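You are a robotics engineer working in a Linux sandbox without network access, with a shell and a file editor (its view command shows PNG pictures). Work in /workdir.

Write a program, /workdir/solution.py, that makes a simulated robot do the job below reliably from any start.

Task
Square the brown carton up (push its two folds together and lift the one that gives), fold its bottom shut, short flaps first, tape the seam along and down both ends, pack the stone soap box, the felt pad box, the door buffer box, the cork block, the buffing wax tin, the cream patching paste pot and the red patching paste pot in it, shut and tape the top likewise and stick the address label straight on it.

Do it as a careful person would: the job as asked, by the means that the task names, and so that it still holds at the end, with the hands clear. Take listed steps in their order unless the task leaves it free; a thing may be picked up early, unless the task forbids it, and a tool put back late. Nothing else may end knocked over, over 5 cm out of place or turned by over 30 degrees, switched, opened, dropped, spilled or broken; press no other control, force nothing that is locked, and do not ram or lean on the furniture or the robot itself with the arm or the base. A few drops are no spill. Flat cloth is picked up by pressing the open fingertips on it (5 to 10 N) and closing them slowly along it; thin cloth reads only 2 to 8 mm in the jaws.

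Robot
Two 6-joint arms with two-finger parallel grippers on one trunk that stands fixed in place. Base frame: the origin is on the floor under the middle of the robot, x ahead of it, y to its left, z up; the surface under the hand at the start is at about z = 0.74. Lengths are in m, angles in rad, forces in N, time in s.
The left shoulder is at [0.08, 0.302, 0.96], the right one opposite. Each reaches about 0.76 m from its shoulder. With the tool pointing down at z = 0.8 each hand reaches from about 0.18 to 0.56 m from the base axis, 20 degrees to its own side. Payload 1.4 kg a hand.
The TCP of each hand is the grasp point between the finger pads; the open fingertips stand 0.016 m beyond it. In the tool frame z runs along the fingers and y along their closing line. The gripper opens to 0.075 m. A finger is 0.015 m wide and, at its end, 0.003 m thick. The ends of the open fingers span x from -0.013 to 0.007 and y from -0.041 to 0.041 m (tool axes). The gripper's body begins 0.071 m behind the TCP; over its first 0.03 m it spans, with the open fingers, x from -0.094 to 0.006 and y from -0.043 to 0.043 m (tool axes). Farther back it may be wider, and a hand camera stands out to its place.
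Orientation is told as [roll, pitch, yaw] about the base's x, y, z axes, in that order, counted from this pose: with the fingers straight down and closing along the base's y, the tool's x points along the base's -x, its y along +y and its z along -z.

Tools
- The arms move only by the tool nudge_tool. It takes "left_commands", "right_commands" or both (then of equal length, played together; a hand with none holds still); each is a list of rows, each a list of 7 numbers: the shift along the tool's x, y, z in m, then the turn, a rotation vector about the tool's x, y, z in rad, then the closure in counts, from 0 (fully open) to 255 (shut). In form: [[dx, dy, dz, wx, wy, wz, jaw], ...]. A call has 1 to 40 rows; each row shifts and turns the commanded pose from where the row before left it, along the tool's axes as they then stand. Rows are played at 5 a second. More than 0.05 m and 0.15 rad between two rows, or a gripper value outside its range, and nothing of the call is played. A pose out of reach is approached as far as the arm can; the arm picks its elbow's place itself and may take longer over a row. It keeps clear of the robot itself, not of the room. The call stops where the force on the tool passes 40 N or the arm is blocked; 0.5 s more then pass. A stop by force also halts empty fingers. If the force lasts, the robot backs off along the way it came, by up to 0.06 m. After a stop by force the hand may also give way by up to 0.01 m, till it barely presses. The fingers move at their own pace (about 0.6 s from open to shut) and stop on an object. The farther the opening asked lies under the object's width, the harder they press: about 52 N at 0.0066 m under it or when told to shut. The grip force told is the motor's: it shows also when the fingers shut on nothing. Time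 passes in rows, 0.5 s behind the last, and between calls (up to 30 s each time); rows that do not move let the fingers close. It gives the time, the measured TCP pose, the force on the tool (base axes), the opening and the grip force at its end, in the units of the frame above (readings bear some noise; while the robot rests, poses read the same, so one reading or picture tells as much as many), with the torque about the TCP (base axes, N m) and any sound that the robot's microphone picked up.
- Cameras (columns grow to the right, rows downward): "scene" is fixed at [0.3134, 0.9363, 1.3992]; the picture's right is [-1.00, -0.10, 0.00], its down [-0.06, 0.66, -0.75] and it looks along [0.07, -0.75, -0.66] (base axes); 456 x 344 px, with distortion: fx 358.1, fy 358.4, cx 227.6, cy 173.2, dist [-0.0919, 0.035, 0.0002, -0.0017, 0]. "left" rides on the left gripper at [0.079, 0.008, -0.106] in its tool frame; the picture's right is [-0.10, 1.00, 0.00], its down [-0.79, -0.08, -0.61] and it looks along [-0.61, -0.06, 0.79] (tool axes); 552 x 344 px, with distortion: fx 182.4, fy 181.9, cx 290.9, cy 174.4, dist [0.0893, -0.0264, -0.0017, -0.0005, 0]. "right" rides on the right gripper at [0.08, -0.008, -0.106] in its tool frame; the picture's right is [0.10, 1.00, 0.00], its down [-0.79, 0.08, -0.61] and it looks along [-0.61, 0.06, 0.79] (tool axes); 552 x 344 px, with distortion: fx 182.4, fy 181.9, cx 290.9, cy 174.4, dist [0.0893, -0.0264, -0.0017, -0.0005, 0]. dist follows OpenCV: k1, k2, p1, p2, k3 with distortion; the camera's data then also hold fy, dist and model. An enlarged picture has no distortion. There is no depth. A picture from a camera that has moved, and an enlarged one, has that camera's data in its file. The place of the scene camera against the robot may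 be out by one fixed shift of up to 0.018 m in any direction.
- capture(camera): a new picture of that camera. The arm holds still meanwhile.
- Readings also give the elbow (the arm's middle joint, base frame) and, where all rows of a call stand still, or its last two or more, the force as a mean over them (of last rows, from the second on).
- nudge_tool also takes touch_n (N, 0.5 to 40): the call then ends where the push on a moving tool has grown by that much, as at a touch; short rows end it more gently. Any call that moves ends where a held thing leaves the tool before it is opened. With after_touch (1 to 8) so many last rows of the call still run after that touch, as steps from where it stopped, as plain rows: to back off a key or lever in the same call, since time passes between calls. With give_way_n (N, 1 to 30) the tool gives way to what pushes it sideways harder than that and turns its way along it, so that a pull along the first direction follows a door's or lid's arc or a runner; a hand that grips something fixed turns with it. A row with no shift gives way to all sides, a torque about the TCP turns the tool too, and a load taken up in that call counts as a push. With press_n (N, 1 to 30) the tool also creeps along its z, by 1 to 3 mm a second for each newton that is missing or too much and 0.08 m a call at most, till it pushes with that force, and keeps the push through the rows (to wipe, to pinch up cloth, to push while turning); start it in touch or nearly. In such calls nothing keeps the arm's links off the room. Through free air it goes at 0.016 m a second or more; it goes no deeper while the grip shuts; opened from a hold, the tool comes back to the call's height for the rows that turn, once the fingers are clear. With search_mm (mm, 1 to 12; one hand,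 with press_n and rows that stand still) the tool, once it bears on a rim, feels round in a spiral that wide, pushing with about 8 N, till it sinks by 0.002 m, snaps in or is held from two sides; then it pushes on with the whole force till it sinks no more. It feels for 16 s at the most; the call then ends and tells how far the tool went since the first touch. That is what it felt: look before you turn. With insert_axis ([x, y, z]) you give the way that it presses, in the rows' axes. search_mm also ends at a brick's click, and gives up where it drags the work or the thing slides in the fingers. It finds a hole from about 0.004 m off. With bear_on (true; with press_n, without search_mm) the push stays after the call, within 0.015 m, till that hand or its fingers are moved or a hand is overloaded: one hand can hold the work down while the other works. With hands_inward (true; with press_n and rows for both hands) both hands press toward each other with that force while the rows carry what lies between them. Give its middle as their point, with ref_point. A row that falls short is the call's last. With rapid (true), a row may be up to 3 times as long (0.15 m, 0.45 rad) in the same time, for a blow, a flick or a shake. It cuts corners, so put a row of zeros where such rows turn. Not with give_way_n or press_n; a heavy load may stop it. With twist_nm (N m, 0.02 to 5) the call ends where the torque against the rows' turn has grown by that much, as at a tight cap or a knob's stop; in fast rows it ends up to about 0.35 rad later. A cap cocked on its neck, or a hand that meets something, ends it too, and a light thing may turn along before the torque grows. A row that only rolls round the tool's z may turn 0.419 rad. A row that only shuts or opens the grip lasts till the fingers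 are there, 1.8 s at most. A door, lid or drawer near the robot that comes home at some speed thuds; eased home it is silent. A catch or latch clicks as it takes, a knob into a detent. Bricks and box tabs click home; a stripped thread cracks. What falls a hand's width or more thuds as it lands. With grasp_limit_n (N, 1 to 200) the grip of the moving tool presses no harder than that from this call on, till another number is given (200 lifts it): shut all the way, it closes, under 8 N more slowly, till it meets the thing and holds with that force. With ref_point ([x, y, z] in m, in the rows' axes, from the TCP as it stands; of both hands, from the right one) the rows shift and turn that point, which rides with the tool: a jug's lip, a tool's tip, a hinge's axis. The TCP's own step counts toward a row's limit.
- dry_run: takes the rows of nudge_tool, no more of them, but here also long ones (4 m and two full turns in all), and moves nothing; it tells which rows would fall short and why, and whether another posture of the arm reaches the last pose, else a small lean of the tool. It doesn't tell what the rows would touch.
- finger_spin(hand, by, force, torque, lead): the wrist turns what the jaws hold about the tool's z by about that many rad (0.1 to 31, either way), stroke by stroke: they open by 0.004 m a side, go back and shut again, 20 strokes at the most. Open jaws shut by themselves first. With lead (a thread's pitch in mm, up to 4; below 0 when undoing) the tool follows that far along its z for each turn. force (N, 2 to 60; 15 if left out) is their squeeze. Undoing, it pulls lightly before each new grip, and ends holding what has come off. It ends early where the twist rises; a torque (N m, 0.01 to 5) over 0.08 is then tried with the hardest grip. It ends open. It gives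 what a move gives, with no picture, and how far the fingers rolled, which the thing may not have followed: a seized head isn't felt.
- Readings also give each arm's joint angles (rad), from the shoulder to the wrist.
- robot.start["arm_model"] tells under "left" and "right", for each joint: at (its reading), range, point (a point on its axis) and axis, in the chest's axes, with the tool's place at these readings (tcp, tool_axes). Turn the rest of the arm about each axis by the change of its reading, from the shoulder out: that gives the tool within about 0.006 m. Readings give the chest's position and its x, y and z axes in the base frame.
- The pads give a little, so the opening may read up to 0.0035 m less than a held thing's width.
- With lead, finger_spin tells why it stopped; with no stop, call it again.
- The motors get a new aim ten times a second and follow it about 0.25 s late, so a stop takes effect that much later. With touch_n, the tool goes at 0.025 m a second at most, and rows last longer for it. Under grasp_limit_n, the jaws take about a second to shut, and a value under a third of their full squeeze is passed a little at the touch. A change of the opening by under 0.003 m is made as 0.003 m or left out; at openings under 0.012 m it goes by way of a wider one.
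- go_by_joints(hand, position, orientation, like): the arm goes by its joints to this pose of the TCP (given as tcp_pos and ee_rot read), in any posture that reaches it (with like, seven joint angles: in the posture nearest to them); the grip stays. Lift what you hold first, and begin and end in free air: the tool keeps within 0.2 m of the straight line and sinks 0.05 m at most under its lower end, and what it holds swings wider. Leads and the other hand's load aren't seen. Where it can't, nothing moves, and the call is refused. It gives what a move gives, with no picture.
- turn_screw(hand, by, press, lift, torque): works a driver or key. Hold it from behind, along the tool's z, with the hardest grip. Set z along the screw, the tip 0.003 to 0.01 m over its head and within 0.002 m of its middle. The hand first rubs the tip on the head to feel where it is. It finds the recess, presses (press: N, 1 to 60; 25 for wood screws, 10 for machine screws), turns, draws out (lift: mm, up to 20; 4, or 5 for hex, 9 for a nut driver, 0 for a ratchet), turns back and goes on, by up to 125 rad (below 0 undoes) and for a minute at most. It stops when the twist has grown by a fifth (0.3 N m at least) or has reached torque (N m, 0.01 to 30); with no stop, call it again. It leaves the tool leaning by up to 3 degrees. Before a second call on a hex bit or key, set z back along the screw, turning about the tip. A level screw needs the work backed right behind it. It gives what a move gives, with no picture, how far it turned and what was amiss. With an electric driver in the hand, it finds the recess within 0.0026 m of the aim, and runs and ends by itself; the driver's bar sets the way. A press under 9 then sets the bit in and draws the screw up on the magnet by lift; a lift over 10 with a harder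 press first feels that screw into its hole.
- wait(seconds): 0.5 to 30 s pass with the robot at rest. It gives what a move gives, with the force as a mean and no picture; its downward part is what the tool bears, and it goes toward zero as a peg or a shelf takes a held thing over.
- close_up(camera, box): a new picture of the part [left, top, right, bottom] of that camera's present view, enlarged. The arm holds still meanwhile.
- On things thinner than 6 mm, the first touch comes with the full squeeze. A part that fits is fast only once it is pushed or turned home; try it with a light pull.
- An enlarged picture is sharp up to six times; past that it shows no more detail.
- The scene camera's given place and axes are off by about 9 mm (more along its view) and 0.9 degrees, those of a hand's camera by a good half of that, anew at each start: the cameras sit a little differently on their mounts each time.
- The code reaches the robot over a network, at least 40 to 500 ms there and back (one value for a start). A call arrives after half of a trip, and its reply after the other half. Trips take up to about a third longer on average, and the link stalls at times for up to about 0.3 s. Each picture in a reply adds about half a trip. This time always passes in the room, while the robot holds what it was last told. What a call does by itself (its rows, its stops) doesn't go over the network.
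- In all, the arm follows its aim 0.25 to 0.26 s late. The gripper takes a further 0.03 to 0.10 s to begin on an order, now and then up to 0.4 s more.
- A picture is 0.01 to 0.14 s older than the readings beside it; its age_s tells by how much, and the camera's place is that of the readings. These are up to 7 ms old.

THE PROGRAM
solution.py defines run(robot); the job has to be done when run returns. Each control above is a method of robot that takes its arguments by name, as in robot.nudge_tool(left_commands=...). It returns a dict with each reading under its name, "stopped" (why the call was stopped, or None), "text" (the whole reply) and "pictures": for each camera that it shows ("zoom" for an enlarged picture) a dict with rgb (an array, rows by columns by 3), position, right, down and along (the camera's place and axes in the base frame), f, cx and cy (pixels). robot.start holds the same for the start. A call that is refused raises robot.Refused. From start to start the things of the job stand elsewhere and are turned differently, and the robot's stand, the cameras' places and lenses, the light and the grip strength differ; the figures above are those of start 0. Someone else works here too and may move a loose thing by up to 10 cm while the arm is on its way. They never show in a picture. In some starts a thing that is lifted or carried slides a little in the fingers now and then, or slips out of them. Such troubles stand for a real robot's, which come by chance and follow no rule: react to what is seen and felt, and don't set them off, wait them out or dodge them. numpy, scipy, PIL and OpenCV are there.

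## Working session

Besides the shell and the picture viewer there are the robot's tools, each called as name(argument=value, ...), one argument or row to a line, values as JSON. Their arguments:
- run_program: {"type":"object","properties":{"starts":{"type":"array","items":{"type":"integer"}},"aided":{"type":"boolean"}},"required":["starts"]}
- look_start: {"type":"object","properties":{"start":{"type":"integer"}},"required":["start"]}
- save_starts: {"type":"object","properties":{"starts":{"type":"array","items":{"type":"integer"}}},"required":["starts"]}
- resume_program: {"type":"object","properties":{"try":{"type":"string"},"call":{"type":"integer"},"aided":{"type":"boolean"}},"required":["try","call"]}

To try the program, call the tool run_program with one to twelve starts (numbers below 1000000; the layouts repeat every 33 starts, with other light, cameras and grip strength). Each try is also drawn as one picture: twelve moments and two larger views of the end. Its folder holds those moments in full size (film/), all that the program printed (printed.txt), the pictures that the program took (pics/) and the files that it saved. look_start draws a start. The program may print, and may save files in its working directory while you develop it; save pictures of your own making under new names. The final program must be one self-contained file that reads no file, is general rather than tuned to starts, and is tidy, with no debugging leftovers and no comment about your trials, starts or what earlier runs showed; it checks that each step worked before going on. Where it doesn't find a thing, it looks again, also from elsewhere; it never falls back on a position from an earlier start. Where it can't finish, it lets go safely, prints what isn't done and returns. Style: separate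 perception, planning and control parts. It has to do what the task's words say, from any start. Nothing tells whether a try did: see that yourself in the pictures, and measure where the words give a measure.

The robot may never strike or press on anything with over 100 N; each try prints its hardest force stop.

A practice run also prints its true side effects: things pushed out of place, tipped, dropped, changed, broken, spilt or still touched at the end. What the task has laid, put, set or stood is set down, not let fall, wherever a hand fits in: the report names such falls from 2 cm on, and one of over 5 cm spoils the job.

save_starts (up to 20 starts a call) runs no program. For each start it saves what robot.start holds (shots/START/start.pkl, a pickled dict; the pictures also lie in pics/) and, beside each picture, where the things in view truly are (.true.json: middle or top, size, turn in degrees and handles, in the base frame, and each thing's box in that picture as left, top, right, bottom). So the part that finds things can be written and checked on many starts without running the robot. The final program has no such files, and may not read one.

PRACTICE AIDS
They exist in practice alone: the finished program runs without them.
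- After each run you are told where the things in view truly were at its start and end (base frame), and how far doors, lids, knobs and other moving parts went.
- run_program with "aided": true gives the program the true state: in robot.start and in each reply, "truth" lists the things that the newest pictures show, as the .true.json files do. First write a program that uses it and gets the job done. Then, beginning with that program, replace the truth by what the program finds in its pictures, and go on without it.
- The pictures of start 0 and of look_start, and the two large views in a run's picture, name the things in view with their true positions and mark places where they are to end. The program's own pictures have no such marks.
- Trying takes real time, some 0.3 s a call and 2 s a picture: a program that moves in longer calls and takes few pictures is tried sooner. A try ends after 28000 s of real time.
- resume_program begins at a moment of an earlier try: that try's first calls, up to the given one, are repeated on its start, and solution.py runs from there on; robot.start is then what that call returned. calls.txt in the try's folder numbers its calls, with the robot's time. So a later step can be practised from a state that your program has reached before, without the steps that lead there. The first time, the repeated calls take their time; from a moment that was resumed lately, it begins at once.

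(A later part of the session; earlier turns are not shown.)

```bash
cd /workdir; cat src/00_head.py src/10_geometry.py src/15_things.py
```

```text
"""Square a flat carton up, shut and tape its bottom, pack it, shut and tape its top and label it.

The file has five parts:
  geometry    small helpers, the arm's kinematics and the sizes of the things
  control     moving the two soft arms to true poses, and taking pictures
  perception  calibrating the arms on the bench's grain and finding the things in pictures
  planning    hand poses for each step and free places on the bench
  the job     the steps in their order, each checked before the next
"""
import itertools

import cv2
import numpy as np
from scipy.spatial.distance import cdist
from scipy.spatial.transform import Rotation

# ======================================================================================================================
# Geometry
# ======================================================================================================================

X, Y, Z = np.eye(3)
ZERO = np.zeros(3)
HANDS = ('left', 'right')
SIDE = {'left': 1.0, 'right': -1.0}
BENCH = 0.74

# The arm: joint ranges, link lengths, and the TCP as seen from the wrist's centre (tool axes).
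LIMITS = np.array([[-2.583, 3.019], [-1.535, 2.059], [0.035, 3.054], [-1.535, 1.535], [0.035, 3.106], [-2.059, 2.059]])
UPPER, FORE, FORE_RISE, WRIST = 0.264, float(np.hypot(0.245, 0.06)), float(np.arctan2(0.06, 0.245)), 0.074
HAND = np.array([0.044, 0.0, 0.1663])
TIP = np.array([0.0, 0.0, 0.016])
CAMERA = np.array([0.08, 0.0, -0.106])
FINGER_END = np.array([0.0065, 0.003, 0.0])      # half the size of the shut fingers' end
OPEN = 0.075
DOWN = np.diag([-1.0, 1.0, -1.0])


def rad(degrees):
    return np.radians(degrees)


def sind(degrees):
    return np.sin(np.radians(degrees))


def cosd(degrees):
    return np.cos(np.radians(degrees))


def tand(degrees):
    return np.tan(np.radians(degrees))


def wrap(degrees, period=360.0):
    return (degrees + period / 2) % period - period / 2


def norm(v):
    return float(np.linalg.norm(v))


def unit(v):
    v = np.asarray(v, float)
    return v / np.linalg.norm(v)


def cross(a, b):
    return np.array([a[1] * b[2] - a[2] * b[1], a[2] * b[0] - a[0] * b[2], a[0] * b[1] - a[1] * b[0]])


def about_x(angle):
    c, s = np.cos(angle), np.sin(angle)
    return np.array([[1, 0, 0], [0, c, -s], [0, s, c]])


def about_y(angle):
    c, s = np.cos(angle), np.sin(angle)
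    return np.array([[c, 0, s], [0, 1, 0], [-s, 0, c]])


def about_z(angle):
    c, s = np.cos(angle), np.sin(angle)
    return np.array([[c, -s, 0], [s, c, 0], [0, 0, 1]])


def turned(vector):
    return Rotation.from_rotvec(vector).as_matrix()


def rotvec(matrix):
    return Rotation.from_matrix(matrix).as_rotvec()


def angle_between(a, b):
    return float(np.arccos(np.clip(((a * b).sum() - 1) / 2, -1, 1)))


def heading(degrees):
    return np.array([cosd(degrees), sind(degrees), 0.0])


def bearing(v):
    return float(np.degrees(np.arctan2(v[1], v[0])))


def at_height(point, z):
    return np.array([point[0], point[1], z])


def facing(yaw=0.0, pitch=0.0, roll=0.0, spin=0.0):
    """Tool axes from degrees: fingers down, then pitched along the heading yaw and rolled to its left."""
    return about_z(rad(yaw)) @ about_y(-rad(pitch)) @ about_x(rad(roll)) @ about_z(rad(spin)) @ DOWN


def pointing(along, camera_side):
    """Tool axes with the fingers along one direction and the camera as near to another as can be."""
    z = unit(along)
    x = unit(camera_side - z * (z @ camera_side))
    return np.column_stack([x, cross(z, x), z])


def with_point(point, axes, local=TIP):
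    """The tool pose that puts a point of the tool (by default the fingertips' middle) on a point of the room."""
    return np.asarray(point, float) - axes @ local, axes


def shifted(pose, by):
    return pose[0] + by, pose[1]


def between(a, b, part):
    return a[0] + (b[0] - a[0]) * part, turned(rotvec(b[1] @ a[1].T) * part) @ a[1]


def shoulder_of(hand):
    return np.array([0.06, 0.3 * SIDE[hand], 0.96])


def chain(hand, q):
    """The pivots and axes of the six joints, and the tool pose."""
    s = SIDE[hand]
    base = about_z(-s * q[0])
    shoulder = shoulder_of(hand) + base[:, 0] * 0.02
    elbow = shoulder + (base @ about_y(q[1]))[:, 2] * UPPER
    wrist = elbow + base @ about_y(q[1] + q[2] - np.pi / 2) @ [0.245, 0, 0.06]
    pitched = base @ about_y(q[1] + q[2] + q[3] - np.pi / 2)
    centre = wrist + pitched[:, 0] * WRIST
    swung = pitched @ about_z(s * (q[4] - np.pi / 2))
    axes = swung @ about_x(-s * q[5]) @ np.array([[0, 0, 1.0], [0, 1, 0], [-1, 0, 0]])
    pivots = np.array([shoulder_of(hand), shoulder, elbow, wrist, centre, centre])
    joint_axes = np.array([-s * Z, base[:, 1], base[:, 1], base[:, 1], s * pitched[:, 2], -s * swung[:, 0]])
    return pivots, joint_axes, (centre + axes @ HAND, axes)


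def solve_arm(hand, pose):
    """Elbow-up joint angles for a tool pose, and their least margin to a limit (below zero: out of reach)."""
    s = SIDE[hand]
    centre = pose[0] - pose[1] @ HAND - shoulder_of(hand)
    yaw = np.arctan2(centre[1], centre[0])
    local = about_z(-yaw) @ pose[1]
    swing = np.arcsin(np.clip(local[1, 2], -1, 1))
    pitch = np.arctan2(-local[2, 2], local[0, 2])
    if pitch < -np.pi / 2:
        pitch += 2 * np.pi
    rest = (about_y(pitch) @ about_z(swing)).T @ local
    out = np.hypot(centre[0], centre[1]) - 0.02 - WRIST * np.cos(pitch)
    up = centre[2] + WRIST * np.sin(pitch)
    slack = UPPER + FORE - np.hypot(out, up)
    span = np.clip(np.hypot(out, up), 0.03, UPPER + FORE - 1e-6)
    lift = np.arctan2(out, up) - np.arccos((UPPER ** 2 + span ** 2 - FORE ** 2) / (2 * UPPER * span))
    bend = np.pi - np.arccos((UPPER ** 2 + FORE ** 2 - span ** 2) / (2 * UPPER * FORE)) + FORE_RISE
    q = np.array([-s * yaw, lift, bend, pitch - lift - bend + np.pi / 2, np.pi / 2 + s * swing,
                  -s * np.arctan2(rest[2, 1], rest[1, 1])])
    return q, float(min(np.min(q - LIMITS[:, 0]), np.min(LIMITS[:, 1] - q), slack * 10))


def reach_margin(hand, pose):
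    return solve_arm(hand, pose)[1]


def joint_torques(hand, q, loads=()):
    """The moment about each joint of the arm's own weight, and that of forces [(force, tool point)] it exerts."""
    pivots, joint_axes, (tcp, axes) = chain(hand, q)
    masses = [(1, 1.47, (pivots[1] + pivots[2]) / 2), (2, 0.98, (pivots[2] + pivots[3]) / 2),
              (3, 0.47, (pivots[3] + pivots[4]) / 2), (4, 0.4, pivots[4] + axes[:, 2] * 0.02),
              (5, 0.7, pivots[4] + axes @ [0.01, 0, 0.09])]
    weight = np.zeros(6)
    for j in range(1, 6):
        lever = sum(mass * (middle - pivots[j]) for link, mass, middle in masses if link >= j)
        weight[j] = 9.81 * (lever[0] * joint_axes[j][1] - lever[1] * joint_axes[j][0])
    exerted = np.zeros(6)
    for force, point in loads:
        exerted += np.cross(joint_axes, tcp + axes @ point - pivots) @ force
    return weight, exerted


def hand_hull(opening):
    """Balls (tool point, radius) that cover the fingers, the gripper's body and the camera."""
    balls = [(0.088, 0, -0.124, 0.02), (0.045, 0, -0.11, 0.01), (-0.045, 0, -0.125, 0.042)]
    half = opening / 2
    for side in (-1, 1):
        balls += [(0, side * (half + 0.002), 0.011, 0.005), (-0.008, side * (half + 0.004), -0.012, 0.01),
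                  (-0.03, side * (half + 0.004), -0.025, 0.01), (-0.008, side * (half + 0.01), -0.045, 0.014),
                  (-0.05, side * (half + 0.01), -0.047, 0.014), (-0.078, side * (half + 0.014), -0.066, 0.014),
                  (-0.008, side * (half + 0.014), -0.07, 0.014), (-0.008, side * 0.03, -0.08, 0.014),
                  (-0.082, side * 0.03, -0.08, 0.014)]
    return np.array(balls)


def arm_balls(hand, pose, hull):
    """Middles and radii of balls that cover the hand, the wrist with its motor, the forearm and the elbow."""
    pivots, joint_axes, _ = chain(hand, solve_arm(hand, pose)[0])
    elbow, wrist, centre = pivots[2:5]
    crook = wrist + turned(joint_axes[1] * FORE_RISE) @ unit(elbow - wrist) * 0.245
    links = [centre, centre + joint_axes[4] * SIDE[hand] * 0.06, wrist, (2 * wrist + crook) / 3, (wrist + 2 * crook) / 3,
             crook, elbow]
    return (np.vstack([pose[0] + hull[:, :3] @ pose[1].T, links]),
            np.append(hull[:, 3], [0.045, 0.04, 0.045, 0.045, 0.045, 0.055, 0.055]))


# The carton: half the distances between its walls' middles, and its other sizes.
HALF_LENGTH, HALF_WIDTH, WALL, FLAP, CARD = 0.112, 0.0765, 0.101, 0.0755, 0.0035
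END_WALL = 0.15
RIM = {'bottom': BENCH + 0.1765, 'top': BENCH + 0.1045}           # the long flaps' hinges while that end is up
SHORT_DROP = 0.004                                                # the short flaps' hinges lie that much lower
FLAT_LEFT, FLAT_RIGHT, FLAT_TOP = 0.11, -0.26, BENCH + 0.011     # the flat carton, from the middle of its lower long wall

# The tape gun lying on its side, as (left, far) from its roll's middle; far is from the handle to the roll.
HANDLE_LEFT, HANDLE_HEIGHT, GUN_HEIGHT = -0.027, BENCH + 0.025, BENCH + 0.029
CARRY_GRIP, WORK_GRIP = -0.10, -0.085
ROLLER_AT, ROLLER = (-0.060, 0.107), 0.0115
GUN_WEIGHT = 4.0
TAIL = 0.055                                                      # how far the tape runs down each end


class Place:
    """A place on the bench with a heading: far is along it, left is across it."""

    def __init__(self, centre, yaw):
        self.centre, self.yaw = at_height(centre, BENCH), float(yaw)
        self.far, self.left = heading(yaw), heading(yaw + 90)

    def at(self, left=0.0, far=0.0, z=BENCH):
        return at_height(self.centre + self.left * left + self.far * far, z)

    def toward(self, other, part):
        return Place(self.centre + (other.centre - self.centre) * part, self.yaw + wrap(other.yaw - self.yaw) * part)


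class Block:
    """An upright box on the bench that the arms keep clear of."""

    def __init__(self, place, half_left, half_far, top):
        self.place, self.half, self.top = place, np.array([half_left, half_far]), top

    def distances(self, points):
        offsets = points - self.place.centre
        level = np.abs(np.stack([offsets @ self.place.left, offsets @ self.place.far], -1)) - self.half
        beyond = np.concatenate([level, points[..., 2:] - self.top], -1)
        return np.linalg.norm(np.maximum(beyond, 0), axis=-1) + np.minimum(beyond.max(-1), 0)


def lying_block(place):
    return Block(place, HALF_LENGTH + 0.005, WALL / 2 + FLAP, BENCH + 2 * HALF_WIDTH + CARD)


def standing_block(place, top):
    return Block(place, HALF_LENGTH + 0.004, HALF_WIDTH + 0.004, top)
```

```bash
cd /workdir; cat src/20_control.py
```

```text
# ======================================================================================================================
# Control
# ======================================================================================================================

FRICTION_LAG = rad([0.25, 0.8, 0.75, 0.6, 0.62, 0.55])      # how far each motor trails its aim
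MOTOR_STIFFNESS = np.array([80, 80, 80, 10, 10, 10.0])      # N m / rad
FULL_GRIP = 200


class Trouble(Exception):
    """A step that didn't work and couldn't be put right."""


class View:
    """One picture with its camera's lens and place."""

    def __init__(self, picture, camera):
        self.camera = camera
        self.rgb = np.ascontiguousarray(picture['rgb'])
        self.position = np.array(picture['position'], float)
        u, _, v = np.linalg.svd(np.array([picture['right'], picture['down'], picture['along']], float).T)
        self.axes = u @ v
        self.lens = np.array([[picture['f'], 0, picture['cx']], [0, picture.get('fy', picture['f']), picture['cy']],
                              [0, 0, 1.0]])
        self.distortion = np.array(picture.get('dist', np.zeros(5)), float)
        self.joints = self.loads = self.opening = self.tool = None

    def pixels(self, local):
        depth = np.maximum(local[..., 2], 1e-4)
        x, y = local[..., 0] / depth, local[..., 1] / depth
        r2 = np.minimum(x * x + y * y, 3.6)
        k1, k2, p1, p2, k3 = self.distortion
        gain = 1 + r2 * (k1 + r2 * (k2 + r2 * k3))
        u = x * gain + 2 * p1 * x * y + p2 * (r2 + 2 * x * x)
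        v = y * gain + p1 * (r2 + 2 * y * y) + 2 * p2 * x * y
        return np.stack([self.lens[0, 0] * u + self.lens[0, 2], self.lens[1, 1] * v + self.lens[1, 2]], -1)

    def project(self, points):
        return self.pixels((np.asarray(points, float) - self.position) @ self.axes)

    def local_rays(self, pixels):
        pixels = np.asarray(pixels, float).reshape(-1, 1, 2)
        flat = cv2.undistortPointsIter(pixels, self.lens, self.distortion, None, None, (3, 30, 1e-8)).reshape(-1, 2)
        return np.column_stack([flat, np.ones(len(flat))])

    def on_level(self, pixels, z):
        rays = self.local_rays(pixels) @ self.axes.T
        return self.position + rays * ((z - self.position[2]) / rays[:, 2])[:, None]

    def sample(self, points, image=None, smooth=cv2.INTER_LINEAR):
        """The picture (or an image of its size) at a 2-D array of points of the room; zero outside the view."""
        pixels = self.project(points).astype(np.float32)
        pixels[(points - self.position) @ self.axes[:, 2] < 0.01] = -10
        return cv2.remap(self.rgb if image is None else image, pixels[..., 0], pixels[..., 1], smooth)


class Arm:
    """One arm: how its readings differ from the truth, and what it was last told."""

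    def __init__(self, hand, start):
        self.hand = hand
        self.offset = np.zeros(6)
        self.give = rad([0.0, 0.02, 0.17, 0.08, 0.0, 0.12])
        self.play = np.zeros(6)
        self.aim = self.read_pose(start)
        camera = View(start['pictures'][hand], hand)
        self.mount = self.aim[1].T @ (camera.position - self.aim[0]), self.aim[1].T @ camera.axes
        self.goal = self.aim
        self.lag, self.trim = np.zeros(6), np.zeros(6)
        self.opening = OPEN
        self.push, self.push_point = ZERO, TIP
        self.carried = []

    def read_pose(self, reply):
        axes = Rotation.from_euler('xyz', reply[self.hand + '_ee_rot']).as_matrix() @ DOWN
        return np.array(reply[self.hand + '_tcp_pos'], float), axes

    def read_joints(self, reply):
        return (solve_arm(self.hand, self.read_pose(reply))[0] + np.delete(reply[self.hand + '_joint angles'], 2)) / 2

    def loads(self):
        return [(self.push, self.push_point)] + self.carried

    def bending(self, q, loads):
        """True joint angles less the read ones, and the torque that the loads ask of the motors."""
        weight, exerted = joint_torques(self.hand, q, loads)
        moment = weight - exerted
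        return self.offset + self.give * moment + self.play * np.tanh(moment / 0.05), exerted

    def true_pose(self, q, loads):
        return chain(self.hand, q + self.bending(q, loads)[0])[2]

    def place_camera(self, view):
        view.tool = position, axes = self.true_pose(view.joints, view.loads)
        view.position, view.axes = position + axes @ self.mount[0], axes @ self.mount[1]

    def row_to(self, pose):
        """The nudge_tool row that brings the tool to a true pose, allowing for sag, friction and the loads."""
        q = solve_arm(self.hand, pose)[0]
        self.lag = np.clip(self.lag + (q - solve_arm(self.hand, self.goal)[0]) / 0.003, -1, 1)
        bending, exerted = self.bending(q, self.loads())
        aim = q - bending + self.lag * FRICTION_LAG + self.trim + exerted / MOTOR_STIFFNESS
        position, axes = chain(self.hand, np.clip(aim, LIMITS[:, 0] + 0.015, LIMITS[:, 1] - 0.015))[2]
        shift, turn = self.aim[1].T @ (position - self.aim[0]), rotvec(self.aim[1].T @ axes)
        part = min(1.0, 0.0495 / (norm(shift) + 1e-9), 0.149 / (norm(turn) + 1e-9))
        shift, turn = shift * part, turn * part
        self.aim = self.aim[0] + self.aim[1] @ shift, self.aim[1] @ turned(turn)
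        self.goal = pose
        return [*map(float, shift), *map(float, turn), int(np.clip(round(255 * (1 - self.opening / OPEN)), 0, 255))]


def swing_poses(hand, start, goal, step, turn):
    """Through free air: the TCP goes straight while the wrist turns the way that its joints allow."""
    first, last = solve_arm(hand, start)[0], solve_arm(hand, goal)[0]

    def at(part):
        by_joints = chain(hand, first + (last - first) * part)[2]
        straight = start[0] + (goal[0] - start[0]) * part
        for blend in (1.0, 0.66, 0.33):
            found = by_joints[0] + (straight - by_joints[0]) * blend, by_joints[1]
            if reach_margin(hand, found) > 0.04:
                return found
        return by_joints

    marks = [start] + [at(part) for part in np.linspace(0, 1, 13)[1:-1]] + [goal]
    cost = np.cumsum([0] + [max(norm(b[0] - a[0]) / step, angle_between(a[1], b[1]) / turn, 1e-6)
                            for a, b in zip(marks, marks[1:])])
    rows = int(np.ceil(cost[-1]))
    places = np.interp(np.arange(1, rows + 1) / rows * cost[-1], cost, np.arange(len(marks)))
    lower = np.minimum(places.astype(int), len(marks) - 2)
    return [between(marks[i], marks[i + 1], place - i) for i, place in zip(lower, places)]


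class Path:
    """A way for one hand, row by row; each row is (pose, opening, push)."""

    def __init__(self, arm):
        self.hand = arm.hand
        self.pose, self.opening, self.push = arm.goal, arm.opening, arm.push
        self.rows = []

    def through(self, poses, opening=None, push=None):
        """Rows at these poses, over which the push changes evenly; a new opening is asked for at once."""
        first = self.push
        self.opening = self.opening if opening is None else opening
        self.push = first if push is None else np.asarray(push, float)
        for i, pose in enumerate(poses):
            self.rows.append((pose, self.opening, first + (self.push - first) * (i + 1) / len(poses)))
        self.pose = poses[-1]
        return self

    def line(self, pose, step=0.03, turn=0.11, rows=1, **changes):
        pose = np.asarray(pose[0], float), pose[1]
        rows = max(rows, int(np.ceil(norm(pose[0] - self.pose[0]) / step)),
                   int(np.ceil(angle_between(pose[1], self.pose[1]) / turn)))
        return self.through([between(self.pose, pose, (i + 1) / rows) for i in range(rows)], **changes)

    def by(self, shift, **options):
        return self.line(shifted(self.pose, shift), **options)

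    def hold(self, rows=1, **changes):
        return self.through([self.pose] * rows, **changes)

    def swing(self, pose, step=0.04, **changes):
        return self.through(swing_poses(self.hand, self.pose, (np.asarray(pose[0], float), pose[1]), step, 0.135), **changes)


class Rig:
    """The robot, spoken to in true poses."""

    def __init__(self, robot):
        self.robot = robot
        self.reply = robot.start
        self.arms = {hand: Arm(hand, robot.start) for hand in HANDS}
        self.lenses = {camera: View(picture, camera) for camera, picture in robot.start['pictures'].items()}
        self.stop = None

    def call(self, tool, **arguments):
        reply = getattr(self.robot, tool)(**arguments)
        if 'left_tcp_pos' in reply:
            self.reply = reply
        return reply

    def pose(self, hand):
        arm = self.arms[hand]
        return arm.true_pose(arm.read_joints(self.reply), arm.loads())

    def tip(self, hand):
        position, axes = self.pose(hand)
        return position + axes @ TIP

    def miss(self, hand):
        """Where the fingertips are, less where they are meant to be."""
        goal = self.arms[hand].goal
        return self.tip(hand) - goal[0] - goal[1] @ TIP

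    def width(self, hand):
        return self.reply[hand + '_gripper_width']

    def path(self, hand):
        return Path(self.arms[hand])

    def play(self, *paths, **options):
        """Play the paths together. Returns False where they were cut short, with the reason in self.stop."""
        self.stop = None
        length = max(len(path.rows) for path in paths) + 1
        calls = int(np.ceil(length / 40))
        for rows in np.array_split(np.arange(length), calls):
            commands = {}
            for path in paths:
                arm = self.arms[path.hand]
                commands[path.hand + '_commands'] = out = []
                for i in rows:
                    pose, arm.opening, arm.push = path.rows[min(i, len(path.rows) - 1)]
                    out.append(arm.row_to(pose))
            reply = self.call('nudge_tool', **commands, **options)
            short = [text for key, text in reply.items() if 'out of reach' in key]
            if reply['stopped'] or short:
                self.stop = reply['stopped'] or 'out of reach: ' + str(short[0])
                for path in paths:
                    self.start_afresh(path.hand)
                return False
        return True

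    def start_afresh(self, hand):
        """After a call that was cut short, the robot's aim is where the hand stands."""
        arm = self.arms[hand]
        arm.aim, arm.push = arm.read_pose(self.reply), ZERO
        arm.lag, arm.trim = np.zeros(6), np.zeros(6)
        arm.goal = self.pose(hand)

    def settle(self, *hands, tolerance=0.002, tries=2):
        """In free air: correct what is left between the pose asked for and the pose read."""
        for _ in range(tries):
            off = [hand for hand in hands if norm(self.miss(hand)) > tolerance]
            if not off:
                return
            for hand in off:
                arm = self.arms[hand]
                error = solve_arm(hand, arm.goal)[0] - solve_arm(hand, self.pose(hand))[0]
                large = np.abs(error) > 0.002
                arm.trim = arm.trim + np.where(large & (np.sign(error) * arm.lag > 0.9), 0.8 * error, 0)
                arm.lag = np.where(large, np.sign(error), arm.lag)
            self.play(*[self.path(hand).hold() for hand in off])

    def wait(self, seconds):
        self.call('wait', seconds=seconds)

    def look(self, camera, box=None):
        """A new picture, or an enlarged part [left, top, right, bottom] of the camera's view."""
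        if box is None:
            view = View(self.call('capture', camera=camera)['pictures'][camera], camera)
        else:
            view = View(self.call('close_up', camera=camera, box=[int(v) for v in box])['pictures']['zoom'], camera)
        if camera in HANDS:
            arm = self.arms[camera]
            view.joints, view.loads, view.opening = arm.read_joints(self.reply), arm.loads(), self.width(camera)
            arm.place_camera(view)
        return view
```

```bash
cd /workdir; cat src/30_calibration.py src/40_eyes.py
```

```text
# ======================================================================================================================
# Perception
# ======================================================================================================================

FINGER_BOX = [200, 110, 380, 222]                # the part of a hand picture that holds the fingertips
FINGER_MARK = np.array([0.0058, 0.003, 0.016])    # what shows as a finger's end, from its pad's face (tool axes)


class Chart:
    """A level grid for pictures seen from straight above: rows run toward the robot, columns to its right."""

    def __init__(self, xs, ys, cell):
        self.x, self.y, self.cell = xs[1], ys[1], cell
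        self.shape = int((xs[1] - xs[0]) / cell), int((ys[1] - ys[0]) / cell)

    def place(self, column, row, z):
        return np.stack(np.broadcast_arrays(self.x - row * self.cell, self.y - column * self.cell, z), -1)

    def points(self, z):
        rows, columns = np.indices(self.shape)
        return self.place(columns, rows, z)

    def cells(self, points):
        points = np.asarray(points, float)
        return np.stack([self.y - points[..., 1], self.x - points[..., 0]], -1) / self.cell


def lit(view):
    """The pixels that aren't the black of the fingers or of the label feeder."""
    value = cv2.GaussianBlur(view.rgb.max(2), (0, 0), 1)
    return value > 0.5 * np.percentile(value, 75)


class Grain:
    """Spots of the bench's grain in one hand picture: their places as first guessed, their looks and their rays."""

    def __init__(self, view):
        reach = 1.3 * (view.position[2] - BENCH)
        x, y = view.position[:2]
        chart = Chart((max(0.2, x - reach), min(0.85, x + reach)), (y - reach, y + reach), 0.001)
        points = chart.points(BENCH)
        clear = cv2.erode(lit(view).astype(np.uint8), np.ones((7, 7), np.uint8), borderValue=0)
        mask = view.sample(points, clear) * (np.hypot(points[..., 0] - x, points[..., 1] - y) < reach)
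        image = view.sample(points, np.ascontiguousarray(view.rgb[..., 2]), cv2.INTER_CUBIC)
        sift = cv2.SIFT_create(contrastThreshold=0.015)
        spots = {spot.pt: cv2.KeyPoint(*spot.pt, spot.size, 0, spot.response, spot.octave)
                 for spot in sift.detect(image, mask) if spot.size < 20}
        spots, self.looks = sift.compute(image, list(spots.values()))
        places = np.array([chart.place(spot.pt[0] - 0.25, spot.pt[1] - 0.25, BENCH) for spot in spots]).reshape(-1, 3)
        self.view, self.rays = view, (places - view.position) @ view.axes

    def places(self):
        rays = self.rays @ self.view.axes.T
        return (self.view.position + rays * (BENCH - self.view.position[2]) / rays[:, 2:])[:, :2]

    def shared_with(self, other, within):
        """The rays, in both pictures, of well spread spots that both show; None if there are too few."""
        if min(len(self.rays), len(other.rays)) < 12:
            return None
        here, there = self.places(), other.places()
        apart = cdist(here, there)
        mine, theirs = np.flatnonzero(apart.min(1) < within), np.flatnonzero(apart.min(0) < 0.06)
        if min(len(mine), len(theirs)) < 12:
            return None
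        apart, a, b = apart[np.ix_(mine, theirs)], self.looks[mine], other.looks[theirs]
        unlike = np.where(apart < max(within, 0.03), (a ** 2).sum(1)[:, None] + (b ** 2).sum(1) - 2 * a @ b.T, 1e8)
        best, second = np.partition(unlike, 1, axis=1)[:, :2].T
        choice = unlike.argmin(1)
        good = np.flatnonzero((best < 0.6 * second) & (best < 280 ** 2) & (apart[np.arange(len(mine)), choice] < within))
        good = good[np.argsort(best[good])]
        good = good[np.unique(np.round(here[mine[good]] / 0.02), axis=0, return_index=True)[1]]
        mine, theirs = mine[good], theirs[choice[good]]
        if len(mine) >= 8 and within > 0.01:
            fits = cv2.findHomography(here[mine], there[theirs], cv2.RANSAC, 0.0012)[1]
            kept = np.flatnonzero(fits) if fits is not None else []
            mine, theirs = mine[kept], theirs[kept]
        return (self.rays[mine], other.rays[theirs]) if len(mine) >= 8 else None


def finger_ends(view):
    """(tool point, ray) for each fingertip that stands clear in an enlarged picture of FINGER_BOX."""
    value = cv2.GaussianBlur(view.rgb.max(2).astype(np.float32), (0, 0), 0.7)
    found = []
    for side in (-1, 1) if view.opening > 0.01 else (0,):
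        mark = FINGER_MARK * [1, side, 1] + Y * side * view.opening / 2
        position, axes = view.tool
        column, row = view.project(position + axes @ mark).round().astype(int)
        top, left = max(row - 45, 0), max(column - 45, 0)
        patch = value[top:row + 60, left:column + 46]
        dark = patch < np.percentile(patch, 8) + 0.3 * (np.percentile(patch, 70) - np.percentile(patch, 8))
        parts = cv2.connectedComponents(dark.astype(np.uint8), connectivity=4)[1]
        if not parts[-1].any():
            continue
        rows, columns = np.nonzero(parts == np.bincount(parts[-1][parts[-1] > 0]).argmax())
        end = rows <= rows.min() + 3
        if rows.min() > 2 and np.ptp(columns[end]) < 22 and np.ptp(columns[rows <= rows.min() + 15]) < 34:
            found.append((mark, view.local_rays([left + columns[end].mean(), top + rows.min()])[0]))
    return found


class Calibration:
    """Finds how the arms truly stand: pictures taken from many postures have to agree on the bench's grain."""

    # For each arm: joint offsets, give under load, play, and the camera's shift and turn on its mount.
    SPREAD = np.concatenate([rad([3.0] * 6), rad([0.01, 0.03, 0.15, 0.12, 0.3, 0.06]), rad([0.01] + [0.1] * 5),
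                             [0.007, 0.003, 0.008], rad([0.6] * 3)])
    POSTURE_SPREAD = rad(0.15)

    def __init__(self, arms):
        self.arms = arms
        self.views, self.grains, self.pairs, self.marks = [], [], [], []
        self.moved = np.zeros(48)

    def add(self, view):
        self.views.append(view)
        self.grains.append(Grain(view))

    def add_fingers(self, view):
        ends = finger_ends(view)
        self.marks += [(view.camera, mark, ray) for mark, ray in ends]
        return len(ends)

    def camera(self, view, own):
        """A picture's camera pose, and its motion (shift at the origin, turn) for each unknown that bears on it."""
        arm = self.arms[view.camera]
        weight, exerted = joint_torques(arm.hand, view.joints, view.loads)
        pivots, joint_axes, (tcp, axes) = chain(arm.hand, view.joints + arm.bending(view.joints, view.loads)[0] + own)
        position = tcp + axes @ arm.mount[0]
        joints = np.vstack([np.cross(pivots, joint_axes).T, joint_axes.T])
        mount = np.block([[axes, np.cross(position, axes.T).T], [np.zeros((3, 3)), axes]])
        moment = weight - exerted
        motion = np.hstack([joints, joints * moment, joints * np.tanh(moment / 0.05), mount, joints])
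        return position, axes @ arm.mount[1], motion

    @staticmethod
    def on_bench(camera, rays):
        position, axes, motion = camera
        rays = rays @ axes.T
        rays = rays / rays[:, 2:]
        points = position + rays * (BENCH - position[2])
        shifts = motion[None, :3] + np.cross(motion[3:].T[None], points[:, None]).transpose(0, 2, 1)
        return points[:, :2], shifts[:, :2] - rays[:, :2, None] * shifts[:, 2:]

    def solve(self):
        """Sets the arms' models. Returns the usual gap left between two pictures of one spot."""
        own = np.zeros((len(self.views), 6))
        for within, rounds in ((0.09, 10), (0.005, 5), (0.003, 4)):
            pairs = [(i, j, self.grains[i].shared_with(self.grains[j], within))
                     for i, j in itertools.combinations(range(len(self.views)), 2)]
            self.pairs = [(i, j, *shared) for i, j, shared in pairs if shared]
            if not self.pairs:
                return np.inf
            gap = self.adjust(own, within / 3, rounds)
        return gap

    def adjust(self, own, first_gap, rounds):
        count = len(self.views)
        spread = np.concatenate([self.SPREAD, self.SPREAD, np.full(6 * count, self.POSTURE_SPREAD)])
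        columns = [np.r_[24 * HANDS.index(view.camera) + np.arange(24), 48 + 6 * i + np.arange(6)]
                   for i, view in enumerate(self.views)]
        for step in range(rounds):
            normal = np.diag(1 / spread ** 2)
            pull = np.concatenate([self.moved, own.ravel()]) / spread ** 2
            cameras = [self.camera(view, own[i]) for i, view in enumerate(self.views)]
            gaps = []
            for i, j, rays_i, rays_j in self.pairs:
                (a, motion_a), (b, motion_b) = self.on_bench(cameras[i], rays_i), self.on_bench(cameras[j], rays_j)
                gaps.append(np.linalg.norm(a - b, axis=1))
                scale = max(0.0006, first_gap * 0.55 ** step)
                trust = 1 / (0.0012 * (1 + (gaps[-1] / scale) ** 2)) * min(1.0, 0.004 / scale)
                rows = (np.concatenate([motion_a, -motion_b], 2) * trust[:, None, None]).reshape(-1, 60)
                used = np.concatenate([columns[i], columns[j]])
                np.add.at(normal, np.ix_(used, used), rows.T @ rows)
                np.add.at(pull, used, rows.T @ ((a - b) * trust[:, None]).ravel())
            for hand, mark, ray in self.marks:
                position, axes = self.arms[hand].mount
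                way = unit(axes @ ray)
                across = np.eye(3) - np.outer(way, way)
                gap = across @ (position - mark)
                rows = np.hstack([across, np.cross(np.eye(3), way).T * (way @ (mark - position))])
                trust = 1 / (0.0003 ** 2 * (1 + (scale < 0.003) * (norm(gap) / 0.001) ** 2))
                used = 24 * HANDS.index(hand) + np.arange(18, 24)
                normal[np.ix_(used, used)] += trust * rows.T @ rows
                pull[used] += trust * rows.T @ gap
            change = -np.linalg.solve(normal, pull)
            self.moved += change[:48]
            own += change[48:].reshape(-1, 6)
            for hand, part in zip(HANDS, change[:48].reshape(2, 24)):
                arm = self.arms[hand]
                arm.offset, arm.give, arm.play = arm.offset + part[:6], arm.give + part[6:12], arm.play + part[12:18]
                arm.mount = arm.mount[0] + part[18:21], turned(part[21:]) @ arm.mount[1]
        for i, view in enumerate(self.views):
            view.position, view.axes = self.camera(view, own[i])[:2]
        self.own, self.normal = own, normal
        return float(np.median(np.concatenate(gaps)))


class Eyes:
    def __init__(self, rig):
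        self.rig = rig
```

```bash
cd /workdir; cat src/50_planning.py
```

```text
# ======================================================================================================================
# Planning
# ======================================================================================================================

# Postures for the first look round, (x, y, z, pitch, roll, spin) for the left and the right hand.
SURVEY = [
    ((0.36, 0.33, 0.98, 20, 0, 0), (0.36, -0.33, 0.98, 20, 0, 0)),
    ((0.42, 0.13, 0.89, 21, 7, 61), (0.35, -0.28, 0.93, 34, -7, 105)),
    ((0.35, 0.47, 1.0, 26, -8, 129), (0.36, -0.09, 0.9, 26, 3, 117)),
    ((0.44, 0.36, 0.93, 51, -18, 70), (0.45, -0.05, 0.89, 9, -5, 138)),
    ((0.43, 0.44, 0.97, 1, 23, -1), (0.47, 0.01, 0.99, 27, 23, 94)),
    ((0.35, 0.35, 0.96, 11, 42, -56), (0.41, -0.04, 0.92, 14, 30, 107)),
    ((0.49, 0.49, 1.02, 24, -3, -75), (0.52, 0.0, 0.9, 22, 2, 129)),
    ((0.33, 0.33, 0.95, 16, -25, -84), (0.33, -0.04, 0.95, 37, -5, 110)),
    ((0.4, -0.04, 0.98, 13, -23, 16), (0.37, -0.49, 0.99, 15, 9, 33)),
    ((0.33, 0.08, 0.99, 44, 14, -100), (0.42, -0.38, 1.02, 18, 26, -83)),
    ((0.38, 0.09, 0.93, 8, -23, -123), (0.43, -0.47, 0.92, 27, 24, -132)),
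    ((0.48, -0.1, 0.99, 18, -36, -143), (0.39, -0.43, 0.92, 44, 12, -124)),
]
REST = {hand: (np.array([0.36, 0.33 * SIDE[hand], 1.03]), facing(0, 35)) for hand in HANDS}
FOLD_OPENING = 0.022
FOLD_HEIGHT = CARD + END_WALL * sind(2)
OVERBEND = 138
FAR_TILT = -44                    # the gun's tilt that keeps its blade off the wall that the tape ends on


def easiest(hand, ways, enough=0.15):
    """The first of these ways (lists of poses) that the arm follows with ease, or else the one it follows best."""
    best, most = None, -np.inf
    for way in ways:
        margin = min(reach_margin(hand, pose) for pose in way)
        if margin > most:
            best, most = way, margin
        if margin > enough:
            break
    return best


def clearance(hand, pose, hull, blocks):
    middles, radii = arm_balls(hand, pose, hull)
    return min([(middles[:, 2] - BENCH - radii).min()] + [(block.distances(middles) - radii).min() for block in blocks])


def within_reach(hand, pose):
    """This pose, or one near it with the joints inside their ranges."""
    return chain(hand, np.clip(solve_arm(hand, pose)[0], LIMITS[:, 0] + 0.12, LIMITS[:, 1] - 0.12))[2]


def clear_way(hand, start, goal, hull, blocks):
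    """Poses to swing through, the goal last, so that the arm and what it holds pass the blocks."""
    wanted = min(0.02, clearance(hand, start, hull, blocks), clearance(hand, goal, hull, blocks)) - 0.003
    homeward = unit(at_height(shoulder_of(hand) - (start[0] + goal[0]) / 2, 0))
    detours = [Z * up + homeward * back + cross(Z, homeward) * side for up in (0, 0.04, 0.08, 0.13, 0.2, 0.27)
               for back in (0, 0.05, 0.11) for side in (0, 0.08, -0.08)]
    best, most = None, -np.inf
    for detour in sorted(detours, key=norm):
        lifted = [within_reach(hand, shifted(end, detour)) for end in (start, goal)]
        for way in ([lifted[0], goal], [lifted[1], goal], [*lifted, goal]) if detour.any() else ([goal],):
            room = np.inf
            for pose in (pose for a, b in zip([start] + way, way) for pose in swing_poses(hand, a, b, 0.025, 0.135)):
                room = min(room, clearance(hand, pose, hull, blocks))
                if room <= most:
                    break
            if room > most:
                best, most = way, room
            if most >= wanted:
                return best
    return best


def backed(pose, by):
    return pose[0] - pose[1][:, 2] * by, pose[1]


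def drag_way(hand, start, end):
    """Shut fingertips on the flat carton, from one place of it to another."""
    along = 0.06 if hand == 'left' else -0.17
    places = [start.toward(end, part) for part in np.linspace(0, 1, 8)]
    return easiest(hand, ([with_point(place.at(along, 0, FLAT_TOP), facing(place.yaw, pitch, -roll * SIDE[hand]))
                           for place in places] for pitch in (0, -10, 10, 20, 30) for roll in (15, 25)))


def fold_way(flat, rise):
    """The right hand's pose for each angle of the end walls: one fingertip at the right fold, one over the top."""
    def pose(angle, pitch):
        fold = flat.at(-FLAT_LEFT - END_WALL * cosd(angle), 0, BENCH + CARD + END_WALL * sind(angle) + rise)
        axes = facing(flat.yaw, np.interp(angle, [30, 100], [0, pitch]), np.interp(angle, [20, 70], [28, 14]))
        return with_point(fold - Z * np.interp(angle, [2, 30], [0, 0.002]), axes, TIP - Y * FOLD_OPENING / 2)

    pitches = (0, 10, 20, 30, 40)
    margins = [min(reach_margin('right', pose(angle, pitch)) for angle in (60, 90, 120, 145)) for pitch in pitches]
    pitch = pitches[int(np.argmax(np.minimum(margins, 0.2)))]
    return lambda angle: pose(angle, pitch)


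def roll_ways(start, rolled, end, grip):
    """Both hands' ways to roll the carton a quarter turn away from the robot, clamped between their fingertips.

    The three places are those of the far lower edge that it rolls over; grip is (far, up) from that edge."""
    raised = np.degrees(np.arctan2(-grip[0], grip[1])) - 20
    steps = ([(start.toward(rolled, part), raised * min(1, 1.5 * part)) for part in np.linspace(0, 1, 13)] +
             [(rolled, tilt) for tilt in np.linspace(raised, 90, 19)[1:]] +
             [(rolled.toward(end, part), 90) for part in np.linspace(0, 1, 5)[1:]])

    def pose(hand, edge, tilt, pitch):
        inward = -SIDE[hand] * edge.left
        point = edge.at(SIDE[hand] * (HALF_LENGTH + CARD / 2 + FINGER_END[1]), grip[0] * cosd(tilt) + grip[1] * sind(tilt),
                        BENCH + grip[1] * cosd(tilt) - grip[0] * sind(tilt))
        ahead = edge.far * cosd(pitch) + Z * sind(pitch)
        return with_point(point, pointing(edge.far * sind(pitch) - Z * cosd(pitch) + inward * tand(28), -ahead))

    pitches = [np.interp(np.arange(len(steps)), [0, 12, 30], marks) for marks in itertools.product((45, 30, 15, 55), (10,), (15, 25, 35))]
    return {hand: easiest(hand, ([pose(hand, *step, pitch) for step, pitch in zip(steps, series)] for series in pitches), 0.3)
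            for hand in HANDS}


def pinch_pose(hinge, yaw, tilt, rise):
    """The left hand, raised by rise degrees, on the edge of a long flap that points at the robot and tilt degrees up."""
    flap, back = (-heading(yaw) * cosd(angle) + Z * sind(angle) for angle in (tilt, rise))
    left = heading(yaw + 90)
    return hinge + flap * (FLAP - 0.02) + left * 0.012, pointing(-back * cosd(40) - left * sind(40), left)


def stand_way(lying, end, height):
    """The left hand's way to stand the lying carton up by its upper long flap, whose hinge ends that high."""
    first = Place(lying.at(0, height - WALL / 2), lying.yaw)
    last = Place(end.at(0, -HALF_WIDTH - CARD / 2), end.yaw)
    way = []
    for tilt, rise, moved, turned_by, lift in ((0, 15, 0, 0, 0), (5, 15, 0, 0, 0), (16, 18, 0, 0, 0.002),
                                               (35, 37, 0.25, 0, 0.005), (55, 57, 0.6, 0, 0.01), (70, 72, 0.85, 0.3, 0.02),
                                               (85, 87, 1, 1, 0.015), (90, 92, 1, 1, 0.008), (90, 91, 1, 1, 0)):
        edge = Place(first.toward(last, moved).centre, first.toward(last, turned_by).yaw)
        hinge = edge.at(0, (2 * HALF_WIDTH + CARD / 2) * sind(tilt) - height * cosd(tilt),
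                        BENCH + lift + height * sind(tilt) + (2 * HALF_WIDTH + CARD / 2) * cosd(tilt))
        way.append(pinch_pose(hinge, edge.yaw, tilt, rise))
    return way


class Flap:
    """How one hand's shut fingertips fold a flap in. The left hand takes the left short flap and the far long one.

    Each hand reaches in from its own side with its camera outward: that way it fits between the long flaps."""

    def __init__(self, hand, carton, rim, short):
        self.short, self.end, self.aside = short, carton.left * SIDE[hand], carton.far
        if short:
            self.outward, self.hinge = self.end, carton.at(HALF_LENGTH * SIDE[hand], 0.005, rim - SHORT_DROP)
        else:
            self.outward, self.hinge = carton.far * SIDE[hand], carton.at(0, HALF_WIDTH * SIDE[hand], rim)
            if hand == 'right':
                self.end, self.aside = -carton.far, -carton.left

    def touch(self, angle):
        """The hand's pose on the flap at this angle, and the push that usually bends it on from there."""
        lean, skew = (np.interp(angle, [90, 150], [38, 24]), 5) if self.short else (57, -12)
        axes = pointing(-Z - self.end * tand(lean) + self.aside * tand(skew), self.end)
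        radius = np.interp(angle, [30, 150], [0.065, 0.054])
        up, out = Z * cosd(angle) - self.outward * sind(angle), self.outward * cosd(angle) + Z * sind(angle)
        corner = np.clip(-0.02 * out @ axes, -FINGER_END, FINGER_END)
        moment = np.interp(angle, [0, 10, 22, 35, 70, 150], [0, 0.7, 1, 1, 0.82, 0.66]) * (0.29 if self.short else 0.45)
        return with_point(self.hinge + up * radius + out * CARD / 2, axes, TIP + corner), -out * moment / radius

    def angle_at(self, tip, aimed):
        """The flap's angle, from where the fingertips have got to when they were aimed at another."""
        position, axes = self.touch(aimed)[0]
        there, meant = (np.degrees(np.arctan2((self.hinge - point) @ self.outward, point[2] - self.hinge[2]))
                        for point in (tip, position + axes @ TIP))
        return aimed + wrap(there - meant)


def handle_pose(gun, to_work):
    """The hand on the lying gun's handle: as it comes, or the other way round, as it has to be to work the gun."""
    grip = WORK_GRIP if to_work else CARRY_GRIP
    return gun.at(HANDLE_LEFT, grip, HANDLE_HEIGHT), facing(gun.yaw, 10 * to_work, 0, 180 * to_work)


def on_gun(left, far, to_work=True):
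    """A point of the held gun's middle plane, in tool axes."""
    gun = Place(ZERO, 0)
    position, axes = handle_pose(gun, to_work)
    return axes.T @ (gun.at(left, far, GUN_HEIGHT) - position)


def roller_pose(carton, along, z, tilt):
    """The hand with the gun's roller over the seam, and the gun tilted from straight down toward the carton's left."""
    ahead = -Z * cosd(tilt) + carton.left * sind(tilt)
    gun = np.column_stack([ahead, cross(ahead, carton.far), -carton.far])
    return with_point(carton.at(along, 0, z), gun @ handle_pose(Place(ZERO, 0), True)[1], on_gun(*ROLLER_AT))


def seam_pose(carton, along, z):
    """The left hand's open fingertips on both long flaps."""
    def pose(lean):
        return with_point(carton.at(along, 0, z), pointing(-Z - carton.left * tand(lean), carton.left))

    return easiest('left', ([pose(lean)] for lean in (30, 25, 20, 15, 10, 0)))[0]


def steady_pose(carton, z):
    """The left hand's shut fingertips on the shut carton's far flap, with the arm low and out of the gun's way."""
    return easiest('left', ([with_point(carton.at(0.045, 0.051, z + 0.003), facing(yaw, 75, 0, 90))]
                            for yaw in (-90, -82, -75, -65)))[0]


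def flap_pinch(carton, rim):
    """The left hand from above on the standing near flap."""
    return carton.at(0, -HALF_WIDTH, rim + FLAP - 0.02), facing(carton.yaw - 90, 30)


def view_pose(point, axes, distance):
    """The hand's pose, with these axes, that has a point in the free middle of its camera's view."""
    return with_point(point, axes, CAMERA + distance * np.array([-sind(10), 0, cosd(10)]))
```

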